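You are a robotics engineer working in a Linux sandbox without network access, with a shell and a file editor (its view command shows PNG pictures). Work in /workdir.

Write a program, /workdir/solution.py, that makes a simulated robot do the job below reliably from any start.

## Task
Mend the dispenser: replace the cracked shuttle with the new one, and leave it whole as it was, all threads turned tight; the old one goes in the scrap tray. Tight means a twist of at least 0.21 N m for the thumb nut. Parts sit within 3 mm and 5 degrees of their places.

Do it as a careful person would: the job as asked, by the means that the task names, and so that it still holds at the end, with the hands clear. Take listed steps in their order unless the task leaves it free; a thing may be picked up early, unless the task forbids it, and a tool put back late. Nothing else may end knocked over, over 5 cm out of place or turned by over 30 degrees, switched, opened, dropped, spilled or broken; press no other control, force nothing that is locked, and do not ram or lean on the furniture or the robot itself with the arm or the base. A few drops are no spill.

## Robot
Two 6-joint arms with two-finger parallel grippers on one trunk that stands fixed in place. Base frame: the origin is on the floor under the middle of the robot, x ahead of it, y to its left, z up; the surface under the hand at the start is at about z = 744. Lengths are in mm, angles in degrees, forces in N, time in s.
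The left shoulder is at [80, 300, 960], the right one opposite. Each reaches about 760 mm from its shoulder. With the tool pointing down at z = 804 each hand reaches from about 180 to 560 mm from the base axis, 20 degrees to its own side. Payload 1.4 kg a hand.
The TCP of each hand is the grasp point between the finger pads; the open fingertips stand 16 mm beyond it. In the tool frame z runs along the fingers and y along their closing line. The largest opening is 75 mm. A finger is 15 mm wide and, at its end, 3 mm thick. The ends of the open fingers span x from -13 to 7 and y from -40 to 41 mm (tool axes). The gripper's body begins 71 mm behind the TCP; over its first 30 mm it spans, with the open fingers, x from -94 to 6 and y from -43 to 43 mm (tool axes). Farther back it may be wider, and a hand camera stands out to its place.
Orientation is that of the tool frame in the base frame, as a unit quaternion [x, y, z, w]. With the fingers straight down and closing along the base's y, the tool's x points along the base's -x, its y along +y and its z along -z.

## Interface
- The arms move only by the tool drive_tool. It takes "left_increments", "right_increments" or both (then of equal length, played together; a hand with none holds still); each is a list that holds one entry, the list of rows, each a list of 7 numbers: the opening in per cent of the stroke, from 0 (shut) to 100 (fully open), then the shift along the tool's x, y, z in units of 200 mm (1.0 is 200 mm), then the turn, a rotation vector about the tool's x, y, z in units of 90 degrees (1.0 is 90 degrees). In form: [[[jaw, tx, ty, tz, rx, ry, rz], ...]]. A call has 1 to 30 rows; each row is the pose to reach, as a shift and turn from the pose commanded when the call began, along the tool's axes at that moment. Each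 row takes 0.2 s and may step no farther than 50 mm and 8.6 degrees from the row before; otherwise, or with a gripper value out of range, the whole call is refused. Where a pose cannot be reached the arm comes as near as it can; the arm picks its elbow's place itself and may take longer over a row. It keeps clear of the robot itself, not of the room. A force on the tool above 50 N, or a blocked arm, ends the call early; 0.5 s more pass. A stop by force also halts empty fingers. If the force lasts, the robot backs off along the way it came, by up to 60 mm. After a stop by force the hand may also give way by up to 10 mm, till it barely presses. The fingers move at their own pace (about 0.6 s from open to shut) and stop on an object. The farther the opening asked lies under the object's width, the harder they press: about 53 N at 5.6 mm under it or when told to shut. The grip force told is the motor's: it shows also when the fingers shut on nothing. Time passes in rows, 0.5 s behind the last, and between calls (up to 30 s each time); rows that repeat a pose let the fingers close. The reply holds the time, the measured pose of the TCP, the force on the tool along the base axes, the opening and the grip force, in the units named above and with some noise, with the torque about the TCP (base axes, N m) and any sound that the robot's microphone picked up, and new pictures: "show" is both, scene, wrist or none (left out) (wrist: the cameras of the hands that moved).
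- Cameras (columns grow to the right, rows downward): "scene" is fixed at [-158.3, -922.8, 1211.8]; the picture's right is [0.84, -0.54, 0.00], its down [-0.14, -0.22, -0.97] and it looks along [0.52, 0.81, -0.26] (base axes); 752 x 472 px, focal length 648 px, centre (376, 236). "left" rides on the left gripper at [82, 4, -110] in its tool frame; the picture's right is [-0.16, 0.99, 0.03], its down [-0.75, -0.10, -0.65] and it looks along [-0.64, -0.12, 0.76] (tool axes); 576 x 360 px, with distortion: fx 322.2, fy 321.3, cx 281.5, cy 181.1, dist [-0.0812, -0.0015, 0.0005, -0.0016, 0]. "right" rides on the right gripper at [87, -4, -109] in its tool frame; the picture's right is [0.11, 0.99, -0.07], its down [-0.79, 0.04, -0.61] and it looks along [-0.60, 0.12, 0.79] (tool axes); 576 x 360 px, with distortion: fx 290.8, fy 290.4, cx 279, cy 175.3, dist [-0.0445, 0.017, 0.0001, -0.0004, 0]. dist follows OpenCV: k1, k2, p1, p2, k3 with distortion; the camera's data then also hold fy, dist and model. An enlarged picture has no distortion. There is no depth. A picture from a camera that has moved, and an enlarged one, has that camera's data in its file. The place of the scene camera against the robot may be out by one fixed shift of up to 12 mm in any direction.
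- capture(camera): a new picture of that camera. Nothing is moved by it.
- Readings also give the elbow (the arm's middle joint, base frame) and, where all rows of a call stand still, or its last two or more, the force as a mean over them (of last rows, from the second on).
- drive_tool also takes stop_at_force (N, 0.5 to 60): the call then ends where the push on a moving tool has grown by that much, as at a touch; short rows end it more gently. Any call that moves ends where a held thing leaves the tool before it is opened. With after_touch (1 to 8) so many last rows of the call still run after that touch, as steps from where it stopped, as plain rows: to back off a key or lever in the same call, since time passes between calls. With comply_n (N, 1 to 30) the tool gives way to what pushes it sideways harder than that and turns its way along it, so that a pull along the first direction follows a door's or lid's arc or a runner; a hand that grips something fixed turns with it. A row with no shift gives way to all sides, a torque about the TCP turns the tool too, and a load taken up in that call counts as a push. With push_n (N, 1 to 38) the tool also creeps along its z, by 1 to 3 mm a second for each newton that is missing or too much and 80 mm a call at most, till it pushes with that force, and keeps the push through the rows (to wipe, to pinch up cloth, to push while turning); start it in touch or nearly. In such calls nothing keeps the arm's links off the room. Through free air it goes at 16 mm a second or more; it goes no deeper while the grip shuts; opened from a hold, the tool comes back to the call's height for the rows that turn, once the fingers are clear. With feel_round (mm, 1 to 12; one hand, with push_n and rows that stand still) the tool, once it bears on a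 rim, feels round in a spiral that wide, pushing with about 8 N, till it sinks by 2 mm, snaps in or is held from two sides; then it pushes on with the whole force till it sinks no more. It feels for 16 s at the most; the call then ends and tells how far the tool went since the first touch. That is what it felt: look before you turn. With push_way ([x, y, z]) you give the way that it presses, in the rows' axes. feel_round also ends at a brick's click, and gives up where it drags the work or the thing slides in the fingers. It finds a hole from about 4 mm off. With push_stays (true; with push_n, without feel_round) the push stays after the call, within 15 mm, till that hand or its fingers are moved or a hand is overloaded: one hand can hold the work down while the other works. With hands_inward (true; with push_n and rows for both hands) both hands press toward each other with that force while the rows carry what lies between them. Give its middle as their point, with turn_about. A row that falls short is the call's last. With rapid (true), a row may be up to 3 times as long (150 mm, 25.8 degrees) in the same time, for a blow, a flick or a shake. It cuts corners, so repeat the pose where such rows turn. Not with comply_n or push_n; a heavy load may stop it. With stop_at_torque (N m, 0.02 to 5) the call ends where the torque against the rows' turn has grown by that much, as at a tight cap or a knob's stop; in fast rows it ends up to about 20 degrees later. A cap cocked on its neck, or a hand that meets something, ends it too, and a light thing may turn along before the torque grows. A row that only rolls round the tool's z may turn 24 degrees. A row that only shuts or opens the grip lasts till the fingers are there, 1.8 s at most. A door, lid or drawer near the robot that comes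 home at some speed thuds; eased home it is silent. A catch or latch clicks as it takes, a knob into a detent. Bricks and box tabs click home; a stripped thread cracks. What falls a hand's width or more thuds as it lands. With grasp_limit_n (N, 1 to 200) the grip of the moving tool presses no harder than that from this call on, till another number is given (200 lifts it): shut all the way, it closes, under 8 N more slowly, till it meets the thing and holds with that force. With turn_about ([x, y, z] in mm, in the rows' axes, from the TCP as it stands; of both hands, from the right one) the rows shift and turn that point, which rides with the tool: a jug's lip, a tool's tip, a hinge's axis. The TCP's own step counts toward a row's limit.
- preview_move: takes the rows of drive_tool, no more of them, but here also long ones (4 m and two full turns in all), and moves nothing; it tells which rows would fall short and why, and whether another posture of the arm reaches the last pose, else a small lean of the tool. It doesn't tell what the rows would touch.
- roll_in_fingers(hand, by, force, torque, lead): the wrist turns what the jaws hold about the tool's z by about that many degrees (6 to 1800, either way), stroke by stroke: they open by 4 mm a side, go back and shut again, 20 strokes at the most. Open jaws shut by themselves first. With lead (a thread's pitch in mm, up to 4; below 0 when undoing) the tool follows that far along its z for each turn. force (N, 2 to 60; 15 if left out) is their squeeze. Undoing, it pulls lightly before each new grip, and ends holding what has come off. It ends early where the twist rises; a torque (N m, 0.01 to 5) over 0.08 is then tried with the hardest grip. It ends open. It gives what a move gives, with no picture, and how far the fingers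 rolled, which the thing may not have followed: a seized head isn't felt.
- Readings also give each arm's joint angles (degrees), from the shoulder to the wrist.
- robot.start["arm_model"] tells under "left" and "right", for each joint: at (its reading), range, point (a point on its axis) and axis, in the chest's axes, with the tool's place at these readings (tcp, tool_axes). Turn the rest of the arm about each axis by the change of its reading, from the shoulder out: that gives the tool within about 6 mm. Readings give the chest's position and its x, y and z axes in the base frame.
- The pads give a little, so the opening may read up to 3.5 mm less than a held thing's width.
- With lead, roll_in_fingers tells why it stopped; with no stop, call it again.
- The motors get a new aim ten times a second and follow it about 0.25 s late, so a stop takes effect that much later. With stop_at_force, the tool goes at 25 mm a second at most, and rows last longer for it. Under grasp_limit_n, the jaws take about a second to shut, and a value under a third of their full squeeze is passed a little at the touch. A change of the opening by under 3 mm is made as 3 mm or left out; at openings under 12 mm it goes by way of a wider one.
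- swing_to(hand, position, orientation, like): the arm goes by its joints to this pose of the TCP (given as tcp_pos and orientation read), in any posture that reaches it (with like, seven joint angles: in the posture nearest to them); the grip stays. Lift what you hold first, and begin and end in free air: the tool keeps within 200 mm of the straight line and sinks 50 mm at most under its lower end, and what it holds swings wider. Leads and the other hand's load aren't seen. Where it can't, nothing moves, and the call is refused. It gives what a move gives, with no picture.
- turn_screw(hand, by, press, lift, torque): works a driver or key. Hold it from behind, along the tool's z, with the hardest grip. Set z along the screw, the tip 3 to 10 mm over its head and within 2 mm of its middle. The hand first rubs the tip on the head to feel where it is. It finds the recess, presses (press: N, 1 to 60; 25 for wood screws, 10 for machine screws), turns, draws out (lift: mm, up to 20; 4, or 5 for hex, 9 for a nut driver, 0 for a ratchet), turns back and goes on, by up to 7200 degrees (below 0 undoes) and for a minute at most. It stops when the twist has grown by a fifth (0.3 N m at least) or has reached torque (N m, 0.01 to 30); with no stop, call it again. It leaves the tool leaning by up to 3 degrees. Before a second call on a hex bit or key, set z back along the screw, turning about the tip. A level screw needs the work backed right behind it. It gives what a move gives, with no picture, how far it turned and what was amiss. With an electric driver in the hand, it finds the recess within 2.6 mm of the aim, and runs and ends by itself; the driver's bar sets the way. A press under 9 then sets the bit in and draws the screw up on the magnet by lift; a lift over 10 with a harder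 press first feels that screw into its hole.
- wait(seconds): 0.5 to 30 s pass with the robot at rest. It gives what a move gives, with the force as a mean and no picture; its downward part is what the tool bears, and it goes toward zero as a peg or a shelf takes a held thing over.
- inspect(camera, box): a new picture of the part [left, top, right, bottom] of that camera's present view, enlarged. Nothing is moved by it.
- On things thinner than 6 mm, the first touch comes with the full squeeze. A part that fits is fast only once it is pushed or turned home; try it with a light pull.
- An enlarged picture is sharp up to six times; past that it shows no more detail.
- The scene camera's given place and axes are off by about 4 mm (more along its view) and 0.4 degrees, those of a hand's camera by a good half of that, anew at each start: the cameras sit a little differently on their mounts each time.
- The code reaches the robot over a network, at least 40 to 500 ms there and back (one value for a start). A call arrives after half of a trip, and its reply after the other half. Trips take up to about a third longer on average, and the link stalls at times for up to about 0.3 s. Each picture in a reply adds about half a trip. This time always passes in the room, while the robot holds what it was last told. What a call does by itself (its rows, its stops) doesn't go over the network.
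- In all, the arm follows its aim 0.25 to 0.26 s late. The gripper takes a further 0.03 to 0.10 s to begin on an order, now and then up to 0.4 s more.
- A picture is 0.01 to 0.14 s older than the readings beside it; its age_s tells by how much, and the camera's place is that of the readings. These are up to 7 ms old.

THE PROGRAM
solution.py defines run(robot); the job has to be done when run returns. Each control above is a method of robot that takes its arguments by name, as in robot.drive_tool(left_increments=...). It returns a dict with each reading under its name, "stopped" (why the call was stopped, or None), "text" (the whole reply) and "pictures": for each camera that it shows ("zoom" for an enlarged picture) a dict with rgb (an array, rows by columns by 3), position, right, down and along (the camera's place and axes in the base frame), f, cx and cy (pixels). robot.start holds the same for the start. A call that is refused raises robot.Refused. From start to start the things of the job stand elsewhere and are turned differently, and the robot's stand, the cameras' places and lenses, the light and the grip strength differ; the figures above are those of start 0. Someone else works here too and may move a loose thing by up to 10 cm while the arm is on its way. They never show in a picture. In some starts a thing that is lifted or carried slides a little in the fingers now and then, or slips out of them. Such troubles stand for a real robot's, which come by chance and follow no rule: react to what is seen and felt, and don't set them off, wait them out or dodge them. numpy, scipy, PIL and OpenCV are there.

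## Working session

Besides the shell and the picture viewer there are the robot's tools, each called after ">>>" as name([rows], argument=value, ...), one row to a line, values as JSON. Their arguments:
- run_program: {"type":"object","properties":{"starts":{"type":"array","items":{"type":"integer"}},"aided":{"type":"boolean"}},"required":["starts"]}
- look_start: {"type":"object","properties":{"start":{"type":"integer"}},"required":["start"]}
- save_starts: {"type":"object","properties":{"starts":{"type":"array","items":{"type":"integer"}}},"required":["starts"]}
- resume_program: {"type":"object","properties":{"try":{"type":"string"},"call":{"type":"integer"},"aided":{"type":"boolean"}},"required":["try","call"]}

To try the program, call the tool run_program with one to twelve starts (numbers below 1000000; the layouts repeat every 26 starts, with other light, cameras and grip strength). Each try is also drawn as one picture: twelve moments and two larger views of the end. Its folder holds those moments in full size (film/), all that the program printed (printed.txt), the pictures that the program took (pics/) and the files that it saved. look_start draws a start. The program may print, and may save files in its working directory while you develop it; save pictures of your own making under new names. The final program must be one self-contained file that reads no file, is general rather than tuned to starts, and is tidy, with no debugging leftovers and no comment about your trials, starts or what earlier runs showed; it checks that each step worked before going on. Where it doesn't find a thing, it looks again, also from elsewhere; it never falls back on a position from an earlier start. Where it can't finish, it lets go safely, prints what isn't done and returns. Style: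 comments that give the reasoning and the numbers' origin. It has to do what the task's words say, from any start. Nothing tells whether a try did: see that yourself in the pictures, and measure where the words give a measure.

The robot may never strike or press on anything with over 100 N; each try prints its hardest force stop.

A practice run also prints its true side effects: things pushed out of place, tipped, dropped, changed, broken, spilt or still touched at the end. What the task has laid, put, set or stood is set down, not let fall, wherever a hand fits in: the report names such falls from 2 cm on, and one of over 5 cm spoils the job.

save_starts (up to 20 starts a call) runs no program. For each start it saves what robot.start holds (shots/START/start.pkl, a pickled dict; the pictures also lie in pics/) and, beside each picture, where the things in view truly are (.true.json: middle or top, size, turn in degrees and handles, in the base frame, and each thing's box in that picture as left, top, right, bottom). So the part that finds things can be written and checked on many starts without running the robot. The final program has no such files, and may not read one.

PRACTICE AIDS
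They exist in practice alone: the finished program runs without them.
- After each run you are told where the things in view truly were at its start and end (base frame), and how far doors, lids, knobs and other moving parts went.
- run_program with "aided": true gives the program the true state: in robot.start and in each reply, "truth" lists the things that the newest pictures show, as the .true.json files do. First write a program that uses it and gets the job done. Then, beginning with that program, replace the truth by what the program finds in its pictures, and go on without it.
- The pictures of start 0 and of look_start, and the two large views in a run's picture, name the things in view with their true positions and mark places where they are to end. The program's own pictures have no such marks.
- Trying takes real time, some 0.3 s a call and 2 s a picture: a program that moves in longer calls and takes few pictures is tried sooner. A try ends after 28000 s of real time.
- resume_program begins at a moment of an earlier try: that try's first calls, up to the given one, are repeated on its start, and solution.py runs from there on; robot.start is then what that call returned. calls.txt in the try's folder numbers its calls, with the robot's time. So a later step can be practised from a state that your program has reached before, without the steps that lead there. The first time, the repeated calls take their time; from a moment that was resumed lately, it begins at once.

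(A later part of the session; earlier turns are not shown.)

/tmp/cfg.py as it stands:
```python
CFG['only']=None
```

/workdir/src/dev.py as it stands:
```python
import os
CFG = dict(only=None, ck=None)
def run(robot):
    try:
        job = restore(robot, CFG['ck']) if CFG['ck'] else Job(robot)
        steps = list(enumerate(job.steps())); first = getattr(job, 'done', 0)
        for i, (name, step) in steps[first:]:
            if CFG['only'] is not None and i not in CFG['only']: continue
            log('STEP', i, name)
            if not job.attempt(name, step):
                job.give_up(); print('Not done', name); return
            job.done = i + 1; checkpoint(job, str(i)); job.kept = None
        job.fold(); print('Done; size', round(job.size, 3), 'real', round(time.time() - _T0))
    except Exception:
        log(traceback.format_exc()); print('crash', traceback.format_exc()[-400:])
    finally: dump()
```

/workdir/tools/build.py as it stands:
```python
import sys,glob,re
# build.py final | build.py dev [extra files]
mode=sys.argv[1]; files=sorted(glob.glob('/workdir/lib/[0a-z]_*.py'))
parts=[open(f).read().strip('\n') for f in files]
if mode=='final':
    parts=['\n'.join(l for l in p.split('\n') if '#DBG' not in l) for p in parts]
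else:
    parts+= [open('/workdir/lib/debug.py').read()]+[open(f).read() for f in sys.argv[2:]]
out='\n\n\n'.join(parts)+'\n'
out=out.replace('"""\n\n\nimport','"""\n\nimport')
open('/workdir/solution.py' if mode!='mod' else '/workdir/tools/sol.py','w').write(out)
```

```bash
cd /workdir && sed -n 1,94p lib/b_shapes.py; cat lib/c_vision.py lib/f_find.py
```

```text
# ---------------------------------------------------------------------------
# Shapes
# ---------------------------------------------------------------------------

def disc(radius, x=0., y=0.):
    a = np.linspace(0, 2 * np.pi, 32, endpoint=False)
    return np.c_[x + radius * np.cos(a), y + radius * np.sin(a)]


def rect(x0, x1, y0, y1, corner=0.):
    middles = [(x1 - corner, y1 - corner), (x0 + corner, y1 - corner),
               (x0 + corner, y0 + corner), (x1 - corner, y0 + corner)]
    if not corner:
        return np.array(middles, float)
    arcs = [np.radians(90 * k + np.linspace(0, 90, 4)) for k in range(4)]
    return np.vstack([m + corner * np.c_[np.cos(a), np.sin(a)] for m, a in zip(middles, arcs)])


class Prism:
    """An upright convex prism. A hole shows only its mouth and hides nothing."""

    def __init__(self, outline, low, high, hole=False, seam=True):
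        self.low, self.high, self.hole, self.seam = low, high, hole, seam
        ahead = np.roll(outline, -1, 0)
        side = ahead - outline
        self.normal = np.c_[side[:, 1], -side[:, 0]] / np.linalg.norm(side, axis=1)[:, None]
        self.reach = (self.normal * outline).sum(1)
        self.sharp = (self.normal * np.roll(self.normal, 1, 0)).sum(1) < 0.6
        one = np.ones(len(outline))
        self.planes = np.vstack([np.c_[self.normal, 0 * one], [0, 0, -1], [0, 0, 1]])
        self.levels = np.r_[self.reach, -low, high]
        # Edges in the order: lower rim, upper rim, uprights.
        self.starts = np.vstack([np.c_[outline, low * one], np.c_[outline, high * one], np.c_[outline, low * one]])
        self.ends = np.vstack([np.c_[ahead, low * one], np.c_[ahead, high * one], np.c_[outline, high * one]])
        self.middle = self.starts[:2 * len(one)].mean(0)
        self.radius = np.linalg.norm(self.starts - self.middle, axis=1).max()

    def shown(self, eye):
        """Which edges are creases or outlines as seen from the eye."""
        front = (self.normal @ eye[:2] > self.reach) & (not self.hole)
        return np.r_[(front & self.seam) | (eye[2] < self.low), front | (eye[2] > self.high),
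                     (front != np.roll(front, 1)) | (front & self.sharp)]

    def hides(self, eye, rays, grow):
        """Which of the lines from the eye to eye + ray pass through the prism."""
        to = self.middle - eye
        near = to @ to - (rays @ to) ** 2 / (rays * rays).sum(1) < (self.radius + 2 * abs(grow)) ** 2
        if near.any():
            rate = rays[near] @ self.planes.T
            t = (self.levels + grow - self.planes @ eye) / np.where(rate == 0, 1e-9, rate)
            enter, leave = np.where(rate < 0, t, 0).max(1), np.where(rate >= 0, t, 1).min(1)
            near[near] = np.maximum(enter, 0) < np.minimum(leave, 1)
        return near


class Body:
    """A rigid thing made of prisms, at some multiple of their size."""

    def __init__(self, prisms, size=1.):
        self.prisms, self.size = prisms, size
        self.starts = np.vstack([p.starts for p in prisms]) * size
        self.spans = np.vstack([p.ends for p in prisms]) * size - self.starts

    def edges(self, eye, step):
        """Points and directions along the edges that face the eye, a visual angle `step` apart."""
        on = np.concatenate([p.shown(eye / self.size) for p in self.prisms])
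        starts, spans = self.starts[on], self.spans[on]
        to = starts + spans / 2 - eye
        angle = np.linalg.norm(np.cross(spans, to), axis=1) / (to * to).sum(1)
        total = np.r_[0, np.cumsum(angle)]
        at = np.arange(step / 2, total[-1], step)
        i = np.searchsorted(total, at, "right") - 1
        return (starts[i] + ((at - total[i]) / angle[i])[:, None] * spans[i],
                spans[i] / np.linalg.norm(spans[i], axis=1)[:, None])

    def hides(self, eye, points, grow):
        eye, hidden = eye / self.size, np.zeros(len(points), bool)
        rays = points / self.size - eye
        for prism in self.prisms:
            if not prism.hole:
                hidden |= prism.hides(eye, rays, grow)
        return hidden

    def blocks(self):
        """The corners of each solid prism."""
        return [p.starts[:2 * len(p.reach)] * self.size for p in self.prisms if not p.hole]

    def dots(self):
        """Points on the edges, about 12 mm apart."""
        points = np.vstack([self.starts + t * self.spans for t in np.linspace(0, 1, 9)])
        return points[np.unique(np.round(points / 12), axis=0, return_index=True)[1]]


# ---------------------------------------------------------------------------
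# Pictures, and fitting shapes to their edges
# ---------------------------------------------------------------------------

class View:
    """A picture with its lens. `camera` is its pose, `clear` marks the pixels that no hand covers."""

    def __init__(self, picture):
        self.rgb = np.asarray(picture["rgb"], np.uint8)
        u, _, vt = np.linalg.svd(np.array([picture["right"], picture["down"], picture["along"]], float).T)
        self.camera = pose(u @ vt, picture["position"])
        self.focal = np.array([picture["f"], picture.get("fy", picture["f"])], float)
        self.centre = np.array([picture["cx"], picture["cy"]], float) - 0.5  # to pixel indices
        self.lens = np.array(picture.get("dist", np.zeros(5)), float)
        self.height, self.width = self.rgb.shape[:2]
        self.clear = np.ones((self.height, self.width), np.uint8)
        # The square root lets edges in shadow count about as much as lit ones.
        self.tone = 16 * np.sqrt(cv2.GaussianBlur(self.rgb.astype(np.float32), (0, 0), 0.6) + 10)

    def project(self, points):
        p = apply(inv(self.camera), points)
        x, y = (p[..., k] / np.maximum(p[..., 2], 1.) for k in (0, 1))
        k1, k2, p1, p2, k3 = self.lens
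        r = np.minimum(x * x + y * y, 2.)  # the lens formula folds back outside the picture
        g = 1 + r * (k1 + r * (k2 + r * k3))
        xy = np.clip(x * y, -1, 1)
        return np.stack([x * g + 2 * p1 * xy + p2 * (r + 2 * np.minimum(x * x, 2)),
                         y * g + 2 * p2 * xy + p1 * (r + 2 * np.minimum(y * y, 2))], -1) * self.focal + self.centre

    def rays(self, pixels):
        K = np.array([[self.focal[0], 0, self.centre[0]], [0, self.focal[1], self.centre[1]], [0, 0, 1]])
        xy = cv2.undistortPoints(np.array(pixels, float).reshape(-1, 1, 2), K, self.lens).reshape(-1, 2)
        rays = np.c_[xy, np.ones(len(xy))] @ self.camera[:3, :3].T
        return rays / np.linalg.norm(rays, axis=1)[:, None]

    def on_level(self, pixels, z):
        """Where the pixels' rays meet a level plane (very far off if they don't)."""
        rays, eye = self.rays(pixels), self.camera[:3, 3]
        return eye + rays * ((z - eye[2]) / np.minimum(rays[:, 2], -1e-3))[:, None]

    def paint(self, mask, corners, value):
        """Fill the outline of a convex block into a mask."""
        corners = corners[apply(inv(self.camera), corners)[:, 2] > 5]
        if len(corners) > 2:
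            cv2.fillConvexPoly(mask, cv2.convexHull(np.round(self.project(corners)).astype(np.int32)), value)

    def sees(self, pixels):
        inside = (pixels > 3).all(-1) & (pixels < [self.width - 4, self.height - 4]).all(-1)
        at = np.round(pixels[inside]).astype(int)
        inside[inside] = self.clear[at[:, 1], at[:, 0]] > 0
        return inside

    def across(self, points, directions):
        """Pixels of edge points, and the unit normals of the edges there."""
        pixels = self.project(points)
        along = self.project(points + 0.2 * directions) - pixels
        along /= np.maximum(np.linalg.norm(along, axis=1), 1e-9)[:, None]
        return pixels, np.c_[-along[:, 1], along[:, 0]]

    def profiles(self, pixels, normals, reach):
        """The colours across edge points, every half pixel, averaged a little along the edges."""
        steps = np.arange(-reach - 1, reach + 1.01, 0.5)
        line = pixels[:, None] + steps[:, None] * normals[:, None]
        along = (normals[:, ::-1] * [1, -1])[:, None]
        return steps, sum(cv2.remap(self.tone, (line + a * along).astype(np.float32), None, cv2.INTER_CUBIC,
                                    borderMode=cv2.BORDER_REPLICATE) for a in (-1.5, 0, 1.5)) / 3

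    def edges_near(self, pixels, normals, reach):
        """Distance and strength of the four strongest edges within reach of each point."""
        steps, colours = self.profiles(pixels, normals, reach)
        change = colours[:, 2:] - colours[:, :-2]
        grey = change.mean(2, keepdims=True)
        return peaks(steps[1:-1], np.sqrt(grey[..., 0] ** 2 + 1.5 * ((change - grey) ** 2).sum(2)), 4)

    def edges(self):
        return edge_field(self.tone) * self.clear[..., None]

    def cover(self, bodies, margin):
        """The pixels that placed bodies, [(body, pose)], cover, and a margin around them."""
        mask = np.zeros_like(self.clear)
        for body, T in bodies:
            for block in body.blocks():
                self.paint(mask, apply(T, block), 1)
        return cv2.dilate(mask, np.ones((2 * margin + 1,) * 2)) > 0

    def coloured(self, colour):
        hue, spread, strength = colour
        smooth = cv2.GaussianBlur(self.rgb.astype(np.float32) / 255, (0, 0), 1.)
        h, s, v = cv2.split(cv2.cvtColor(smooth, cv2.COLOR_RGB2HSV))
        return (np.abs(wrap(h - hue)) < spread) & (s > strength) & (v > 0.13) & (self.clear > 0)

    def teal(self):
        """Teal has much more green than red, also where it is pale or in deep shadow."""
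        red, green, _ = cv2.split(cv2.GaussianBlur(self.rgb.astype(np.float32), (0, 0), 0.7))
        return green > 1.5 * red + 2


def edge_field(tone):
    """For each pixel, (cos, sin) of twice the gradient's angle, fading to 0 where there is no edge."""
    smooth = cv2.GaussianBlur(tone, (0, 0), 1.)
    gx, gy = cv2.Sobel(smooth, -1, 1, 0) / 8, cv2.Sobel(smooth, -1, 0, 1) / 8
    xx, xy, yy = (gx * gx).sum(2), (gx * gy).sum(2), (gy * gy).sum(2)
    # Dividing by the strongest gradient nearby keeps the ridges narrow.
    scale = 1 / (cv2.dilate(xx + yy, np.ones((5, 5))) + 12)
    return cv2.GaussianBlur(np.dstack([(xx - yy) * scale, 2 * xy * scale]), (0, 0), 1.3)


def peaks(steps, strength, count):
    """The highest peaks in each row, placed between the samples by a parabola. Under 2 is grain."""
    a, b, c = strength[:, :-2], strength[:, 1:-1], strength[:, 2:]
    height = np.where((b > a) & (b >= c) & (b > 2), b, 0)
    place = steps[1:-1] + np.clip(0.25 * (a - c) / np.minimum(a - 2 * b + c, -1e-6), -0.5, 0.5)
    best = np.argsort(-height, 1)[:, :count]
    return np.take_along_axis(place, best, 1), np.take_along_axis(height, best, 1)


def doubled(normals):
    return np.c_[normals[:, 0] ** 2 - normals[:, 1] ** 2, 2 * normals[:, 0] * normals[:, 1]]


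def outline(view, bodies, others=(), gap=3.):
    """Points, pixels and normals of the edges of placed bodies, [(body, pose)], that a view should show."""
    eye = view.camera[:3, 3]
    found = [(T, *body.edges(apply(inv(T), eye), gap / view.focal[0])) for body, T in bodies]
    points = np.vstack([apply(T, p) for T, p, _ in found])
    pixels, normals = view.across(points, np.vstack([d @ T[:3, :3].T for T, _, d in found]))
    keep = view.sees(pixels)
    # A body is shrunk a hair so as not to hide its own edges.
    for group, grow in ((bodies, -0.15), (others, -0.15)):
        for body, T in group:
            keep[keep] = ~body.hides(apply(inv(T), eye), apply(inv(T), points[keep]), grow)
    return points[keep], pixels[keep], normals[keep]


def slide(view, bodies, others, reach):
    """Slide an outline over the picture; returns the shift in space at which it matches best, and how well."""
    points, pixels, normals = outline(view, bodies, others, 4.)
    if len(pixels) < 10:
        return np.eye(4), 0.
    field = np.pad(view.edges, ((reach, reach), (reach, reach), (0, 0)))
    side = 2 * reach + 1
    match = sum(field[v:v + side, u:u + side] @ d
                for (u, v), d in zip(np.round(pixels).astype(int), doubled(normals).astype(np.float32)))
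    row, column = np.unravel_index(match.argmax(), match.shape)
    depth = np.median(apply(inv(view.camera), points)[:, 2])
    way = view.camera[:3, :2] @ (np.array([column - reach, row - reach]) / view.focal) * depth
    return shift(*way), match.max() / (len(pixels) + 20)


def edge_terms(view, bodies, others, reach):
    """The outline's points, the pixels by which a mm of shift moves each across its edge, and the edges near them."""
    points, pixels, normals = outline(view, bodies, others)
    if not len(points):
        return points, points, np.zeros((0, 4)), np.zeros((0, 4))
    rate = np.stack([((view.project(points + 0.1 * e) - pixels) * normals).sum(1) for e in np.eye(3)], 1) * 10
    return points, rate, *view.edges_near(pixels, normals, reach)


def evidence(views, bodies, others):
    """How many more of an outline's points lie on edges than the four in ten that would by chance.

    Unlike the share, this doesn't favour a pose that merely hides the edges which don't fit.
    """
    terms = (edge_terms(view, bodies, others, 1.5) for view in views)
    return sum((((np.abs(place) < 1) & (height > 3)).any(1) - 0.4).sum() for *_, place, height in terms)


def toward_edges(terms, reach, stiffness, moved):
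    """One step of a fit, and the share of points that then have an edge within a pixel.

    terms: for each view (the points' rates by the unknowns, the edges' distances, their strengths).
    stiffness draws the unknowns back from where they have moved.
    """
    J, place, height = map(np.vstack, zip(*terms))
    step = np.zeros(len(moved))
    if len(J) < 12:
        return step, 0.
    # Each point is drawn to all edges near it, less and less widely, so that stray edges lose their pull.
    for width in np.maximum(0.5 * reach * 0.85 ** np.arange(6), 0.5):
        miss = place - (J @ step)[:, None]
        pull = np.minimum(height, 15) * np.exp(-0.5 * (miss / width) ** 2)
        total = pull.sum(1) + 1e-9
        # Neighbouring points err alike, so about six of them count as one measurement.
        weight = total / (total + 3) / (6 * width ** 2)
        step += np.linalg.solve(J.T @ (J * weight[:, None]) + stiffness,
                                J.T @ (weight * (pull * miss).sum(1) / total) - stiffness @ (moved + step))
    return step, float(((np.abs(place - (J @ step)[:, None]) < 1) & (height > 3)).any(1).mean())


def fit(views, bodies, T, doubt, others=(), pivot=None, reaches=(8, 5, 3, 2, 1.5), guess=None):
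    """Move the frame T, which carries bodies [(body, pose in T)], until their edges lie on the pictures'.

    doubt: how far T may be off (three shifts, and three turns about the pivot, in its own axes).
    Returns the new T and the share of edge points that found an edge within a pixel.
    """
    pivot = T[:3, 3] if pivot is None else pivot
    start, T, share = T, T if guess is None else guess, 0.
    moved = np.r_[apply(T @ inv(start), pivot) - pivot, offset(start, T)[3:]]
    axes = np.kron(np.eye(2), start[:3, :3])
    for reach in reaches:
        terms = [(np.c_[rate, np.radians(np.cross(points - pivot - moved[:3], rate))], *edges) for points, rate, *edges
                 in (edge_terms(view, [(b, T @ P) for b, P in bodies], others, reach) for view in views)]
        step, share = toward_edges(terms, reach, axes / np.square(doubt) @ axes.T, moved)
        moved += step
        T = nudged(start, moved, pivot)
    return T, share


def search(views, bodies, T, doubt, others=(), pivot=None, reach=30, scale=1., guess=None):
    """fit() from several first guesses, since parallel edges can trap a single one.

    reach: how many pixels the outline may be off in the first view; scale: its enlargement.
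    """
    def attempt(first, reaches=(7 * scale, 4 * scale, 2.5 * scale)):
        return fit(views, bodies, T, doubt, others, pivot, reaches, first)

    guess = T if guess is None else guess
    moved = slide(views[0], [(b, guess @ P) for b, P in bodies], others, reach)[0] @ guess
    best = max(attempt(guess), attempt(moved), key=lambda found: found[1])
    # The distance is what a picture tells least well.
    away = 0.02 * (apply(best[0], bodies[0][0].starts.mean(0)) - views[0].camera[:3, 3])
    best = max([best] + [attempt(shift(*sign * away) @ best[0]) for sign in (-1, 1)], key=lambda found: found[1])
    return attempt(best[0], (4 * scale, 2.5 * scale, 2, 1.5))


def fit_in_patch(view, patch, body, T, doubt, others, pivot):
    """Like fit(), but move a body until all of it that isn't hidden lies within a patch of the picture.

    Unlike edges, a patch leads the way from far off. Returns the new T and the share of the body that is on it.
    """
    allowed = patch | view.cover(others, 1) | (view.clear == 0)
    outside = cv2.GaussianBlur(distance_transform_edt(~allowed) - distance_transform_edt(allowed), (0, 0), 0.7)
    points = body.edges(apply(inv(T), view.camera[:3, 3]), 4 / view.focal[0])[0]

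    def moved(x):
        return nudged(T, np.kron(np.eye(2), T[:3, :3]) @ (x * doubt), pivot)

    def misses(x):
        pixels = view.project(apply(moved(x), points))
        return np.r_[np.maximum(map_coordinates(outside, pixels.T[::-1], order=1, cval=-1) + 1, 0), 2 * x]

    def overlap(P):
        covered = view.cover([(body, P)], 0)
        return (covered & patch).sum() / (covered.sum() + 1)

    # From a single start the body might slip away behind what hides it.
    best = max((moved(least_squares(misses, x).x) for x in np.vstack([np.eye(6), -np.eye(6)])), key=overlap)
    return best, overlap(best)
# ---------------------------------------------------------------------------
# Finding things anywhere in a picture
# ---------------------------------------------------------------------------

# Hue, how far the cameras' colour casts may shift it, and least saturation.
RED, TEAL, STRAW, BRASS = (346, 28, 0.33), (175, 35, 0.5), (50, 18, 0.25), (42, 20, 0.45)
# A map of the table within the arms' reach: rows go along x, columns along y.
CELL = 2.
MAP = np.dstack(np.mgrid[200:900:CELL, -560:560:CELL])


def patches(view, mask, level):
    """The larger patches of a mask, as rectangles on a level within reach: (middle, direction, length, width)."""
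    count, labels, stats, _ = cv2.connectedComponentsWithStats(cv2.dilate(mask.astype(np.uint8), np.ones((5, 5))))
    for label in sorted(range(1, count), key=lambda n: -stats[n, cv2.CC_STAT_AREA])[:12]:
        pixels = np.argwhere((labels == label) & mask)[:, ::-1]
        if len(pixels) > 30:
            points = view.on_level(pixels[::len(pixels) // 2000 + 1], level)
            middle, sides, angle = cv2.minAreaRect(points[:, :2].astype(np.float32))
            if (MAP[0, 0] < middle).all() and (middle < MAP[-1, -1]).all():
                yield np.array(middle), angle + 90 * (sides[0] < sides[1]), max(sides), min(sides)


def find(view, bodies, guesses, doubt, others, colour=None, reach=24):
    """The best fit from several rough guesses: its evidence, its pose, and its share of matching edges.

    It has to keep about the guess's height. The first of the bodies has to be well in view, and to show
    the colour if one is given, be it at half its strength: a face looks pale from a low angle.
    """
    tinged = view.coloured((*colour[:2], colour[2] / 2)) if colour else view.clear
    ranked = []
    for T in guesses:
        step, match = slide(view, [(b, T @ P) for b, P in bodies], others, reach)
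        ranked.append((match, T, step @ T))
    best = 0., None, 0.
    for _, guess, moved in sorted(ranked, key=lambda entry: -entry[0])[:8]:
        T, share = search([view], bodies, guess, doubt, others, reach=8, guess=moved)
        dots = apply(T @ bodies[0][1], bodies[0][0].dots)
        dots += 0.2 * (dots.mean(0) - dots)
        shown = view.sees(view.project(dots))
        for body, P in others:
            shown &= ~body.hides(apply(inv(P), view.camera[:3, 3]), apply(inv(P), dots), 0.)
        columns, rows = np.round(view.project(dots[shown])).astype(int).T
        weight = evidence([view], [(b, T @ P) for b, P in bodies], others)
        if (weight > best[0] and abs(T[2, 3] - guess[2, 3]) < 10 + 2 * doubt[2] and shown.mean() > 0.4
                and tinged[rows, columns].mean() > 0.3):
            best = weight, T, share
    return best


def from_above(view, image, level):
    """An image of a view, laid out on the map as if all it shows were on one level."""
    pixels = view.project(np.dstack([MAP, np.full(MAP.shape[:2], level)]))
    return cv2.remap(image.astype(np.float32), pixels.astype(np.float32), None, cv2.INTER_LINEAR)


def on_map(chart, points):
    cells = np.clip(np.round((points[..., :2] - MAP[0, 0]) / CELL).astype(int), 0, np.array(MAP.shape[:2]) - 1)
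    return chart[cells[..., 0], cells[..., 1]]


def find_tray(views, others, table):
    """The tray's rim is a thin bright rectangle of about 110 by 170 mm. Laid out on its level, all views agree on it.

    Returns its pose, its half width and half length, and how well its weakest sides match.
    """
    bright = seen = 0
    for view in views:
        shown = (view.clear > 0) & ~view.cover(others, 3) & ~view.coloured((0, 181, 0.55))
        known = cv2.erode(from_above(view, shown, table + TRAY_RIM), np.ones((5, 5)))
        grey = from_above(view, view.tone.mean(2), table + TRAY_RIM)
        bright += known * np.tanh((cv2.GaussianBlur(grey, (0, 0), 0.8) - cv2.GaussianBlur(grey, (0, 0), 1.6)) / 2)
        seen += known
    # A hidden stretch counts as a faint line.
    field, best, side = (bright + 0.15 * (seen < 1)) / np.maximum(seen, 1), (None, None, 0.), 640
    for angle in range(0, 180, 2):
        warp = cv2.getRotationMatrix2D((MAP.shape[1] / 2, MAP.shape[0] / 2), angle, 1.)
        warp[:, 2] += (side - np.array(MAP.shape[1::-1])) / 2
        turned, pairs = cv2.warpAffine(field.astype(np.float32), warp, (side, side)), []
        for axis, run, halves in ((1, (1, 74), np.arange(23, 32)), (0, (46, 1), np.arange(36, 48))):
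            # The 2 x 2 widening lets the sides lie an odd number of cells apart, too.
            lines = cv2.dilate(cv2.blur(turned, run), np.ones((2, 2)))
            pairs.append([cv2.min(np.roll(lines, half, axis), np.roll(lines, -half, axis)) for half in halves])
        long_sides, ends = (functools.reduce(cv2.max, pair) for pair in pairs)
        _, match, _, (column, row) = cv2.minMaxLoc((long_sides + ends + 2 * cv2.min(long_sides, ends)) / 4)
        if match > best[2]:
            y, x = cv2.invertAffineTransform(warp) @ [column - 0.5, row - 0.5, 1]
            halves = [least + np.argmax([p[row, column] for p in pair]) for pair, least in zip(pairs, (23, 36))]
            best = upright(np.r_[MAP[0, 0] + CELL * np.array([x, y]), table], 90 - angle), CELL * np.array(halves), match
    return best


def fit_tray(views, T, halves, others, known):
    """Fit the tray's pose, and its three measures unless they are known. Each view may be off by a shift of its own.

    Returns the pose, the share of matching edges, and half width, half length and height.
    """
    # Unknowns: x, y, yaw, half width, half length, height, then the views' shifts.
    usual = np.r_[T[:2, 3], bearing(T[:3, 0]), 54, 84, TRAY_RIM, np.zeros(3 * len(views))]
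    doubt = np.r_[10, 10, 5, 5, 8, 1.5, [1.5] * 3 * len(views)]
    if known is not None:
        usual[3:6], doubt[3:6], halves = known, 0.01, known[:2]
    x, share = np.r_[usual[:3], halves, usual[5:]], 0.
    for reach in (6, 5, 4, 3, 2, 1.5):
        terms = []
        for view, own in zip(views, np.eye(len(views))):
            P = upright(np.r_[x[:2], T[2, 3]] + own @ x[6:].reshape(-1, 3), x[2])
            points, rate, *edges = edge_terms(view, [(tray_body(*x[3:6]), P)], others, reach)
            terms.append((np.c_[rate[:, :2], np.radians(np.cross(points - P[:3, 3], rate))[:, 2],
                                rate @ P[:3, :3] * apply(inv(P), points) / x[3:6], np.kron(own, rate)], *edges))
        step, share = toward_edges(terms, reach, np.diag(doubt ** -2.), x - usual)
        x += step
    return upright(np.r_[x[:2], T[2, 3]], x[2]), share, x[3:6]


def chart_table(views, bodies, table):
    """Two maps: how far each place lies inside the table's edge, and how far from what stands at the back."""
    things = np.ones(MAP.shape[:2], np.uint8)
    for body, T in bodies:
        corners = (apply(T, body.starts)[:, 1::-1] - MAP[0, 0, ::-1]) / CELL
        cv2.fillConvexPoly(things, cv2.convexHull(corners.astype(np.int32)), 0)
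    apart = CELL * cv2.distanceTransform(things, cv2.DIST_L2, 3)
    votes = np.zeros(MAP.shape[:2])
    for view in views:
        shown = (view.clear > 0) & ~view.cover(bodies, 6) & (view.rgb.min(2) < 235)
        seen = (from_above(view, shown, table) > 0.99) & (apart > 12)
        near = seen & (apart < 40)
        if near.sum() > 1000:
            # Bare table has the tint of what lies around the things, and no edge parts it from there.
            tone = from_above(view, cv2.GaussianBlur(view.tone, (0, 0), 1.5), table) + 1
            tint = tone / tone.sum(2, keepdims=True)
            alike = np.linalg.norm(tint - np.median(tint[near], 0), axis=2) < 0.015
            plain = from_above(view, np.linalg.norm(view.edges, axis=2), table) < 0.17
            count, labels = cv2.connectedComponents((seen & alike & plain).astype(np.uint8), connectivity=4)
            joined = np.bincount(labels[near], minlength=count) > 150
            votes += seen * np.where(joined[labels] & (labels > 0), 1, -1)
    bare = (votes > 0) | (apart <= 12)
    behind = (votes < 0) & (apart > 55) & (np.cumsum(bare, 0) * CELL > 50)
    standing = cv2.morphologyEx(behind.astype(np.uint8), cv2.MORPH_OPEN, np.ones((15, 15)))
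    bare = cv2.morphologyEx(bare.astype(np.uint8), cv2.MORPH_CLOSE, np.ones((11, 11)))
    bare |= binary_fill_holes(bare) & (apart < 55)  # the things' shadows
    inside, outside, back = (CELL * cv2.distanceTransform(area, cv2.DIST_L2, 3)
                             for area in (np.pad(bare[1:-1, 1:-1], 1), 1 - bare, 1 - standing))
    return inside - outside, back
```

```bash
cd /workdir && for k in "refine cracked shuttle" "refine new shuttle" "refine thumb nut" "refine scrap tray" "refine hopper"; do echo "$k"; grep -H "$k" runs/03[1-7]*/log.txt | sed -E "s/runs\/([^/]*)\/log.txt: *$k ([0-9.]+).*/\2 \1/" | sort -n | head -8 | tr '\n' ';'; echo; done; grep -H " look [lr]" runs/03[1-7]*/log.txt | awk '{print $4, $1}' | sort -n | head -12 | tr '\n' ';'; python3 tools/build.py final; awk 'length>120{print FILENAME": "FNR": "length}' solution.py | wc -l; wc solution.py; python3 tools/build.py dev src/dev.py /tmp/cfg.py
```

```text
refine cracked shuttle
0.56 034_start179;0.67 034_start166;0.68 034_start157;0.68 034_start166;0.68 034_start166;0.68 034_start191;0.69 032_start147;0.69 036_start217;
refine new shuttle
0.37 034_start160;0.52 032_start147;0.59 037_start169;0.61 034_start191;0.61 037_start164;0.64 032_start151;0.64 034_start179;0.64 037_start162;
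refine thumb nut
0.0 037_start167;0.0 037_start167;0.35 037_start167;0.5 037_start167;0.52 037_start167;0.54 037_start167;0.55 037_start167;0.58 037_start167;
refine scrap tray
0.52 037_start174;0.69 034_start156;0.71 032_start152;0.71 034_start160;0.72 034_start156;0.77 034_start166;0.77 037_start180;0.78 034_start179;
refine hopper
0.59 036_start217;0.61 036_start217;0.65 034_start179;0.66 037_start174;0.67 032_start145;0.69 032_start147;0.69 032_start149;0.7 034_start179;
0.38 runs/034_start191/log.txt:;0.67 runs/037_start162/log.txt:;0.68 runs/037_start223/log.txt:;0.69 runs/034_start191/log.txt:;0.69 runs/034_start191/log.txt:;0.69 runs/037_start223/log.txt:;0.7 runs/032_start141/log.txt:;0.7 runs/034_start157/log.txt:;0.7 runs/034_start160/log.txt:;0.7 runs/034_start166/log.txt:;0.7 runs/034_start191/log.txt:;0.7 runs/034_start197/log.txt:;11
  2481  15537 125603 solution.py
```

```bash
cd /workdir && awk 'length>120 && !/#DBG/{print FILENAME": "FNR": "$0}' lib/[a-j]_*.py
```

```text
lib/e_room.py: 76:             bad += np.minimum(excess / 150, 1) + np.clip(1 - on_map(scene.table_room, middles) / (40 + excess / 3), 0, 1.5)
lib/f_find.py: 89:             best = upright(np.r_[MAP[0, 0] + CELL * np.array([x, y]), table], 90 - angle), CELL * np.array(halves), match
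lib/h_handling.py: 140:         options = [(min(merit, self.ease(room, spot @ lie @ grasp), 1) - norm((spot - thing.where())[:3, 3]) / 1000, spot)
lib/h_handling.py: 168:             table = chances([[min(free_merit, merit, self.ease(rooms[arm], spot @ grasp)) for merit, arm, grasp in holds]
lib/i_nuts.py: 25:             free = [room.merit([shift(*seat + z * UP) @ nut_grasp(h, tilt) for z in (0, 40)], 42) > 0.5 for h in headings]
lib/j_job.py: 22:             options += [(self.course(grasp)[0], self.holder, self.end, self.tilt, grasp) for grasp in self.knob_grasps()]
lib/j_job.py: 39:         return hand_at(((74 - 0.7 * self.tilt) * size * self.end, 0, GUIDE_SEAT * size + 1), 90 + 90 * self.end, self.tilt)
lib/j_job.py: 51:         nose = apply(inv(self.scene.base.where()) @ self.shuttle.where(), self.scene.size * np.array([0, NOSE, NOSE_HEIGHT]))
lib/j_job.py: 145:                 lag = self.puller.glide(self.station(depth, pitch, height) @ inv(shuttle.local), 6, push * way, tremor=0.7) @ way
lib/j_job.py: 243:         # The channel's end wall is the shuttle's place. The push against it stays under the 7 N that move the dispenser.
lib/j_job.py: 370:                 best = max(best, (min(merit, room.merit([spot @ grasp, shift(*HOVER) @ spot @ grasp], self.old.width + 12)), spot),
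```

```bash
cd /workdir && wc -l lib/*.py && cat lib/0_header.py && awk 'length>120 && !/#DBG/{print FILENAME": "FNR": "$0}' lib/[a-j]_*.py; cat tools/build.py; cat src/dev.py; cat /tmp/cfg.py; cat /tmp/cfg2.py; cat tools/ed.py
```

```text
   155 lib/a_geometry.py
   187 lib/b_shapes.py
   249 lib/c_vision.py
   271 lib/d_arm.py
    57 lib/debug.py
   136 lib/e_room.py
   144 lib/f_find.py
   369 lib/g_scene.py
   202 lib/h_handling.py
   264 lib/i_nuts.py
   523 lib/j_job.py
  2557 total
import sys,glob,re
# build.py final | build.py dev [extra files]
mode=sys.argv[1]; files=sorted(glob.glob('/workdir/lib/[0a-z]_*.py'))
parts=[open(f).read().strip('\n') for f in files]
if mode=='final':
    parts=['\n'.join(l for l in p.split('\n') if '#DBG' not in l) for p in parts]
else:
    parts+= [open('/workdir/lib/debug.py').read()]+[open(f).read() for f in sys.argv[2:]]
out='\n\n\n'.join(parts)+'\n'
out=out.replace('"""\n\n\nimport','"""\n\nimport')
open('/workdir/solution.py' if mode!='mod' else '/workdir/tools/sol.py','w').write(out)
import os
CFG = dict(only=None, ck=None)
def run(robot):
    try:
        job = restore(robot, CFG['ck']) if CFG['ck'] else Job(robot)
        steps = list(enumerate(job.steps())); first = getattr(job, 'done', 0)
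        for i, (name, step) in steps[first:]:
            if CFG['only'] is not None and i not in CFG['only']: continue
            log('STEP', i, name)
            if not job.attempt(name, step):
                job.give_up(); print('Not done', name); return
            job.done = i + 1; checkpoint(job, str(i)); job.kept = None
        job.fold(); print('Done; size', round(job.size, 3), 'real', round(time.time() - _T0))
    except Exception:
        log(traceback.format_exc()); print('crash', traceback.format_exc()[-400:])
    finally: dump()
CFG['only']=None
CFG['only']=[0,1,2,3,4]
CFG['drops']={'cracked shuttle':(80,600,1),'new shuttle':(40,550,2)}
def sub(f,a,b,n=1):
    f='/workdir/lib/'+f; s=open(f).read(); assert s.count(a)==n,(f,a,s.count(a)); open(f,'w').write(s.replace(a,b))
def between(f,a,b,new):
    f='/workdir/lib/'+f; s=open(f).read(); assert s.count(a)==1,(f,a,s.count(a)); i=s.index(a); j=s.index(b,i+1) if b else len(s); open(f,'w').write(s[:i]+new+s[j:])cat: lib/0_header.py: No such file or directory
```

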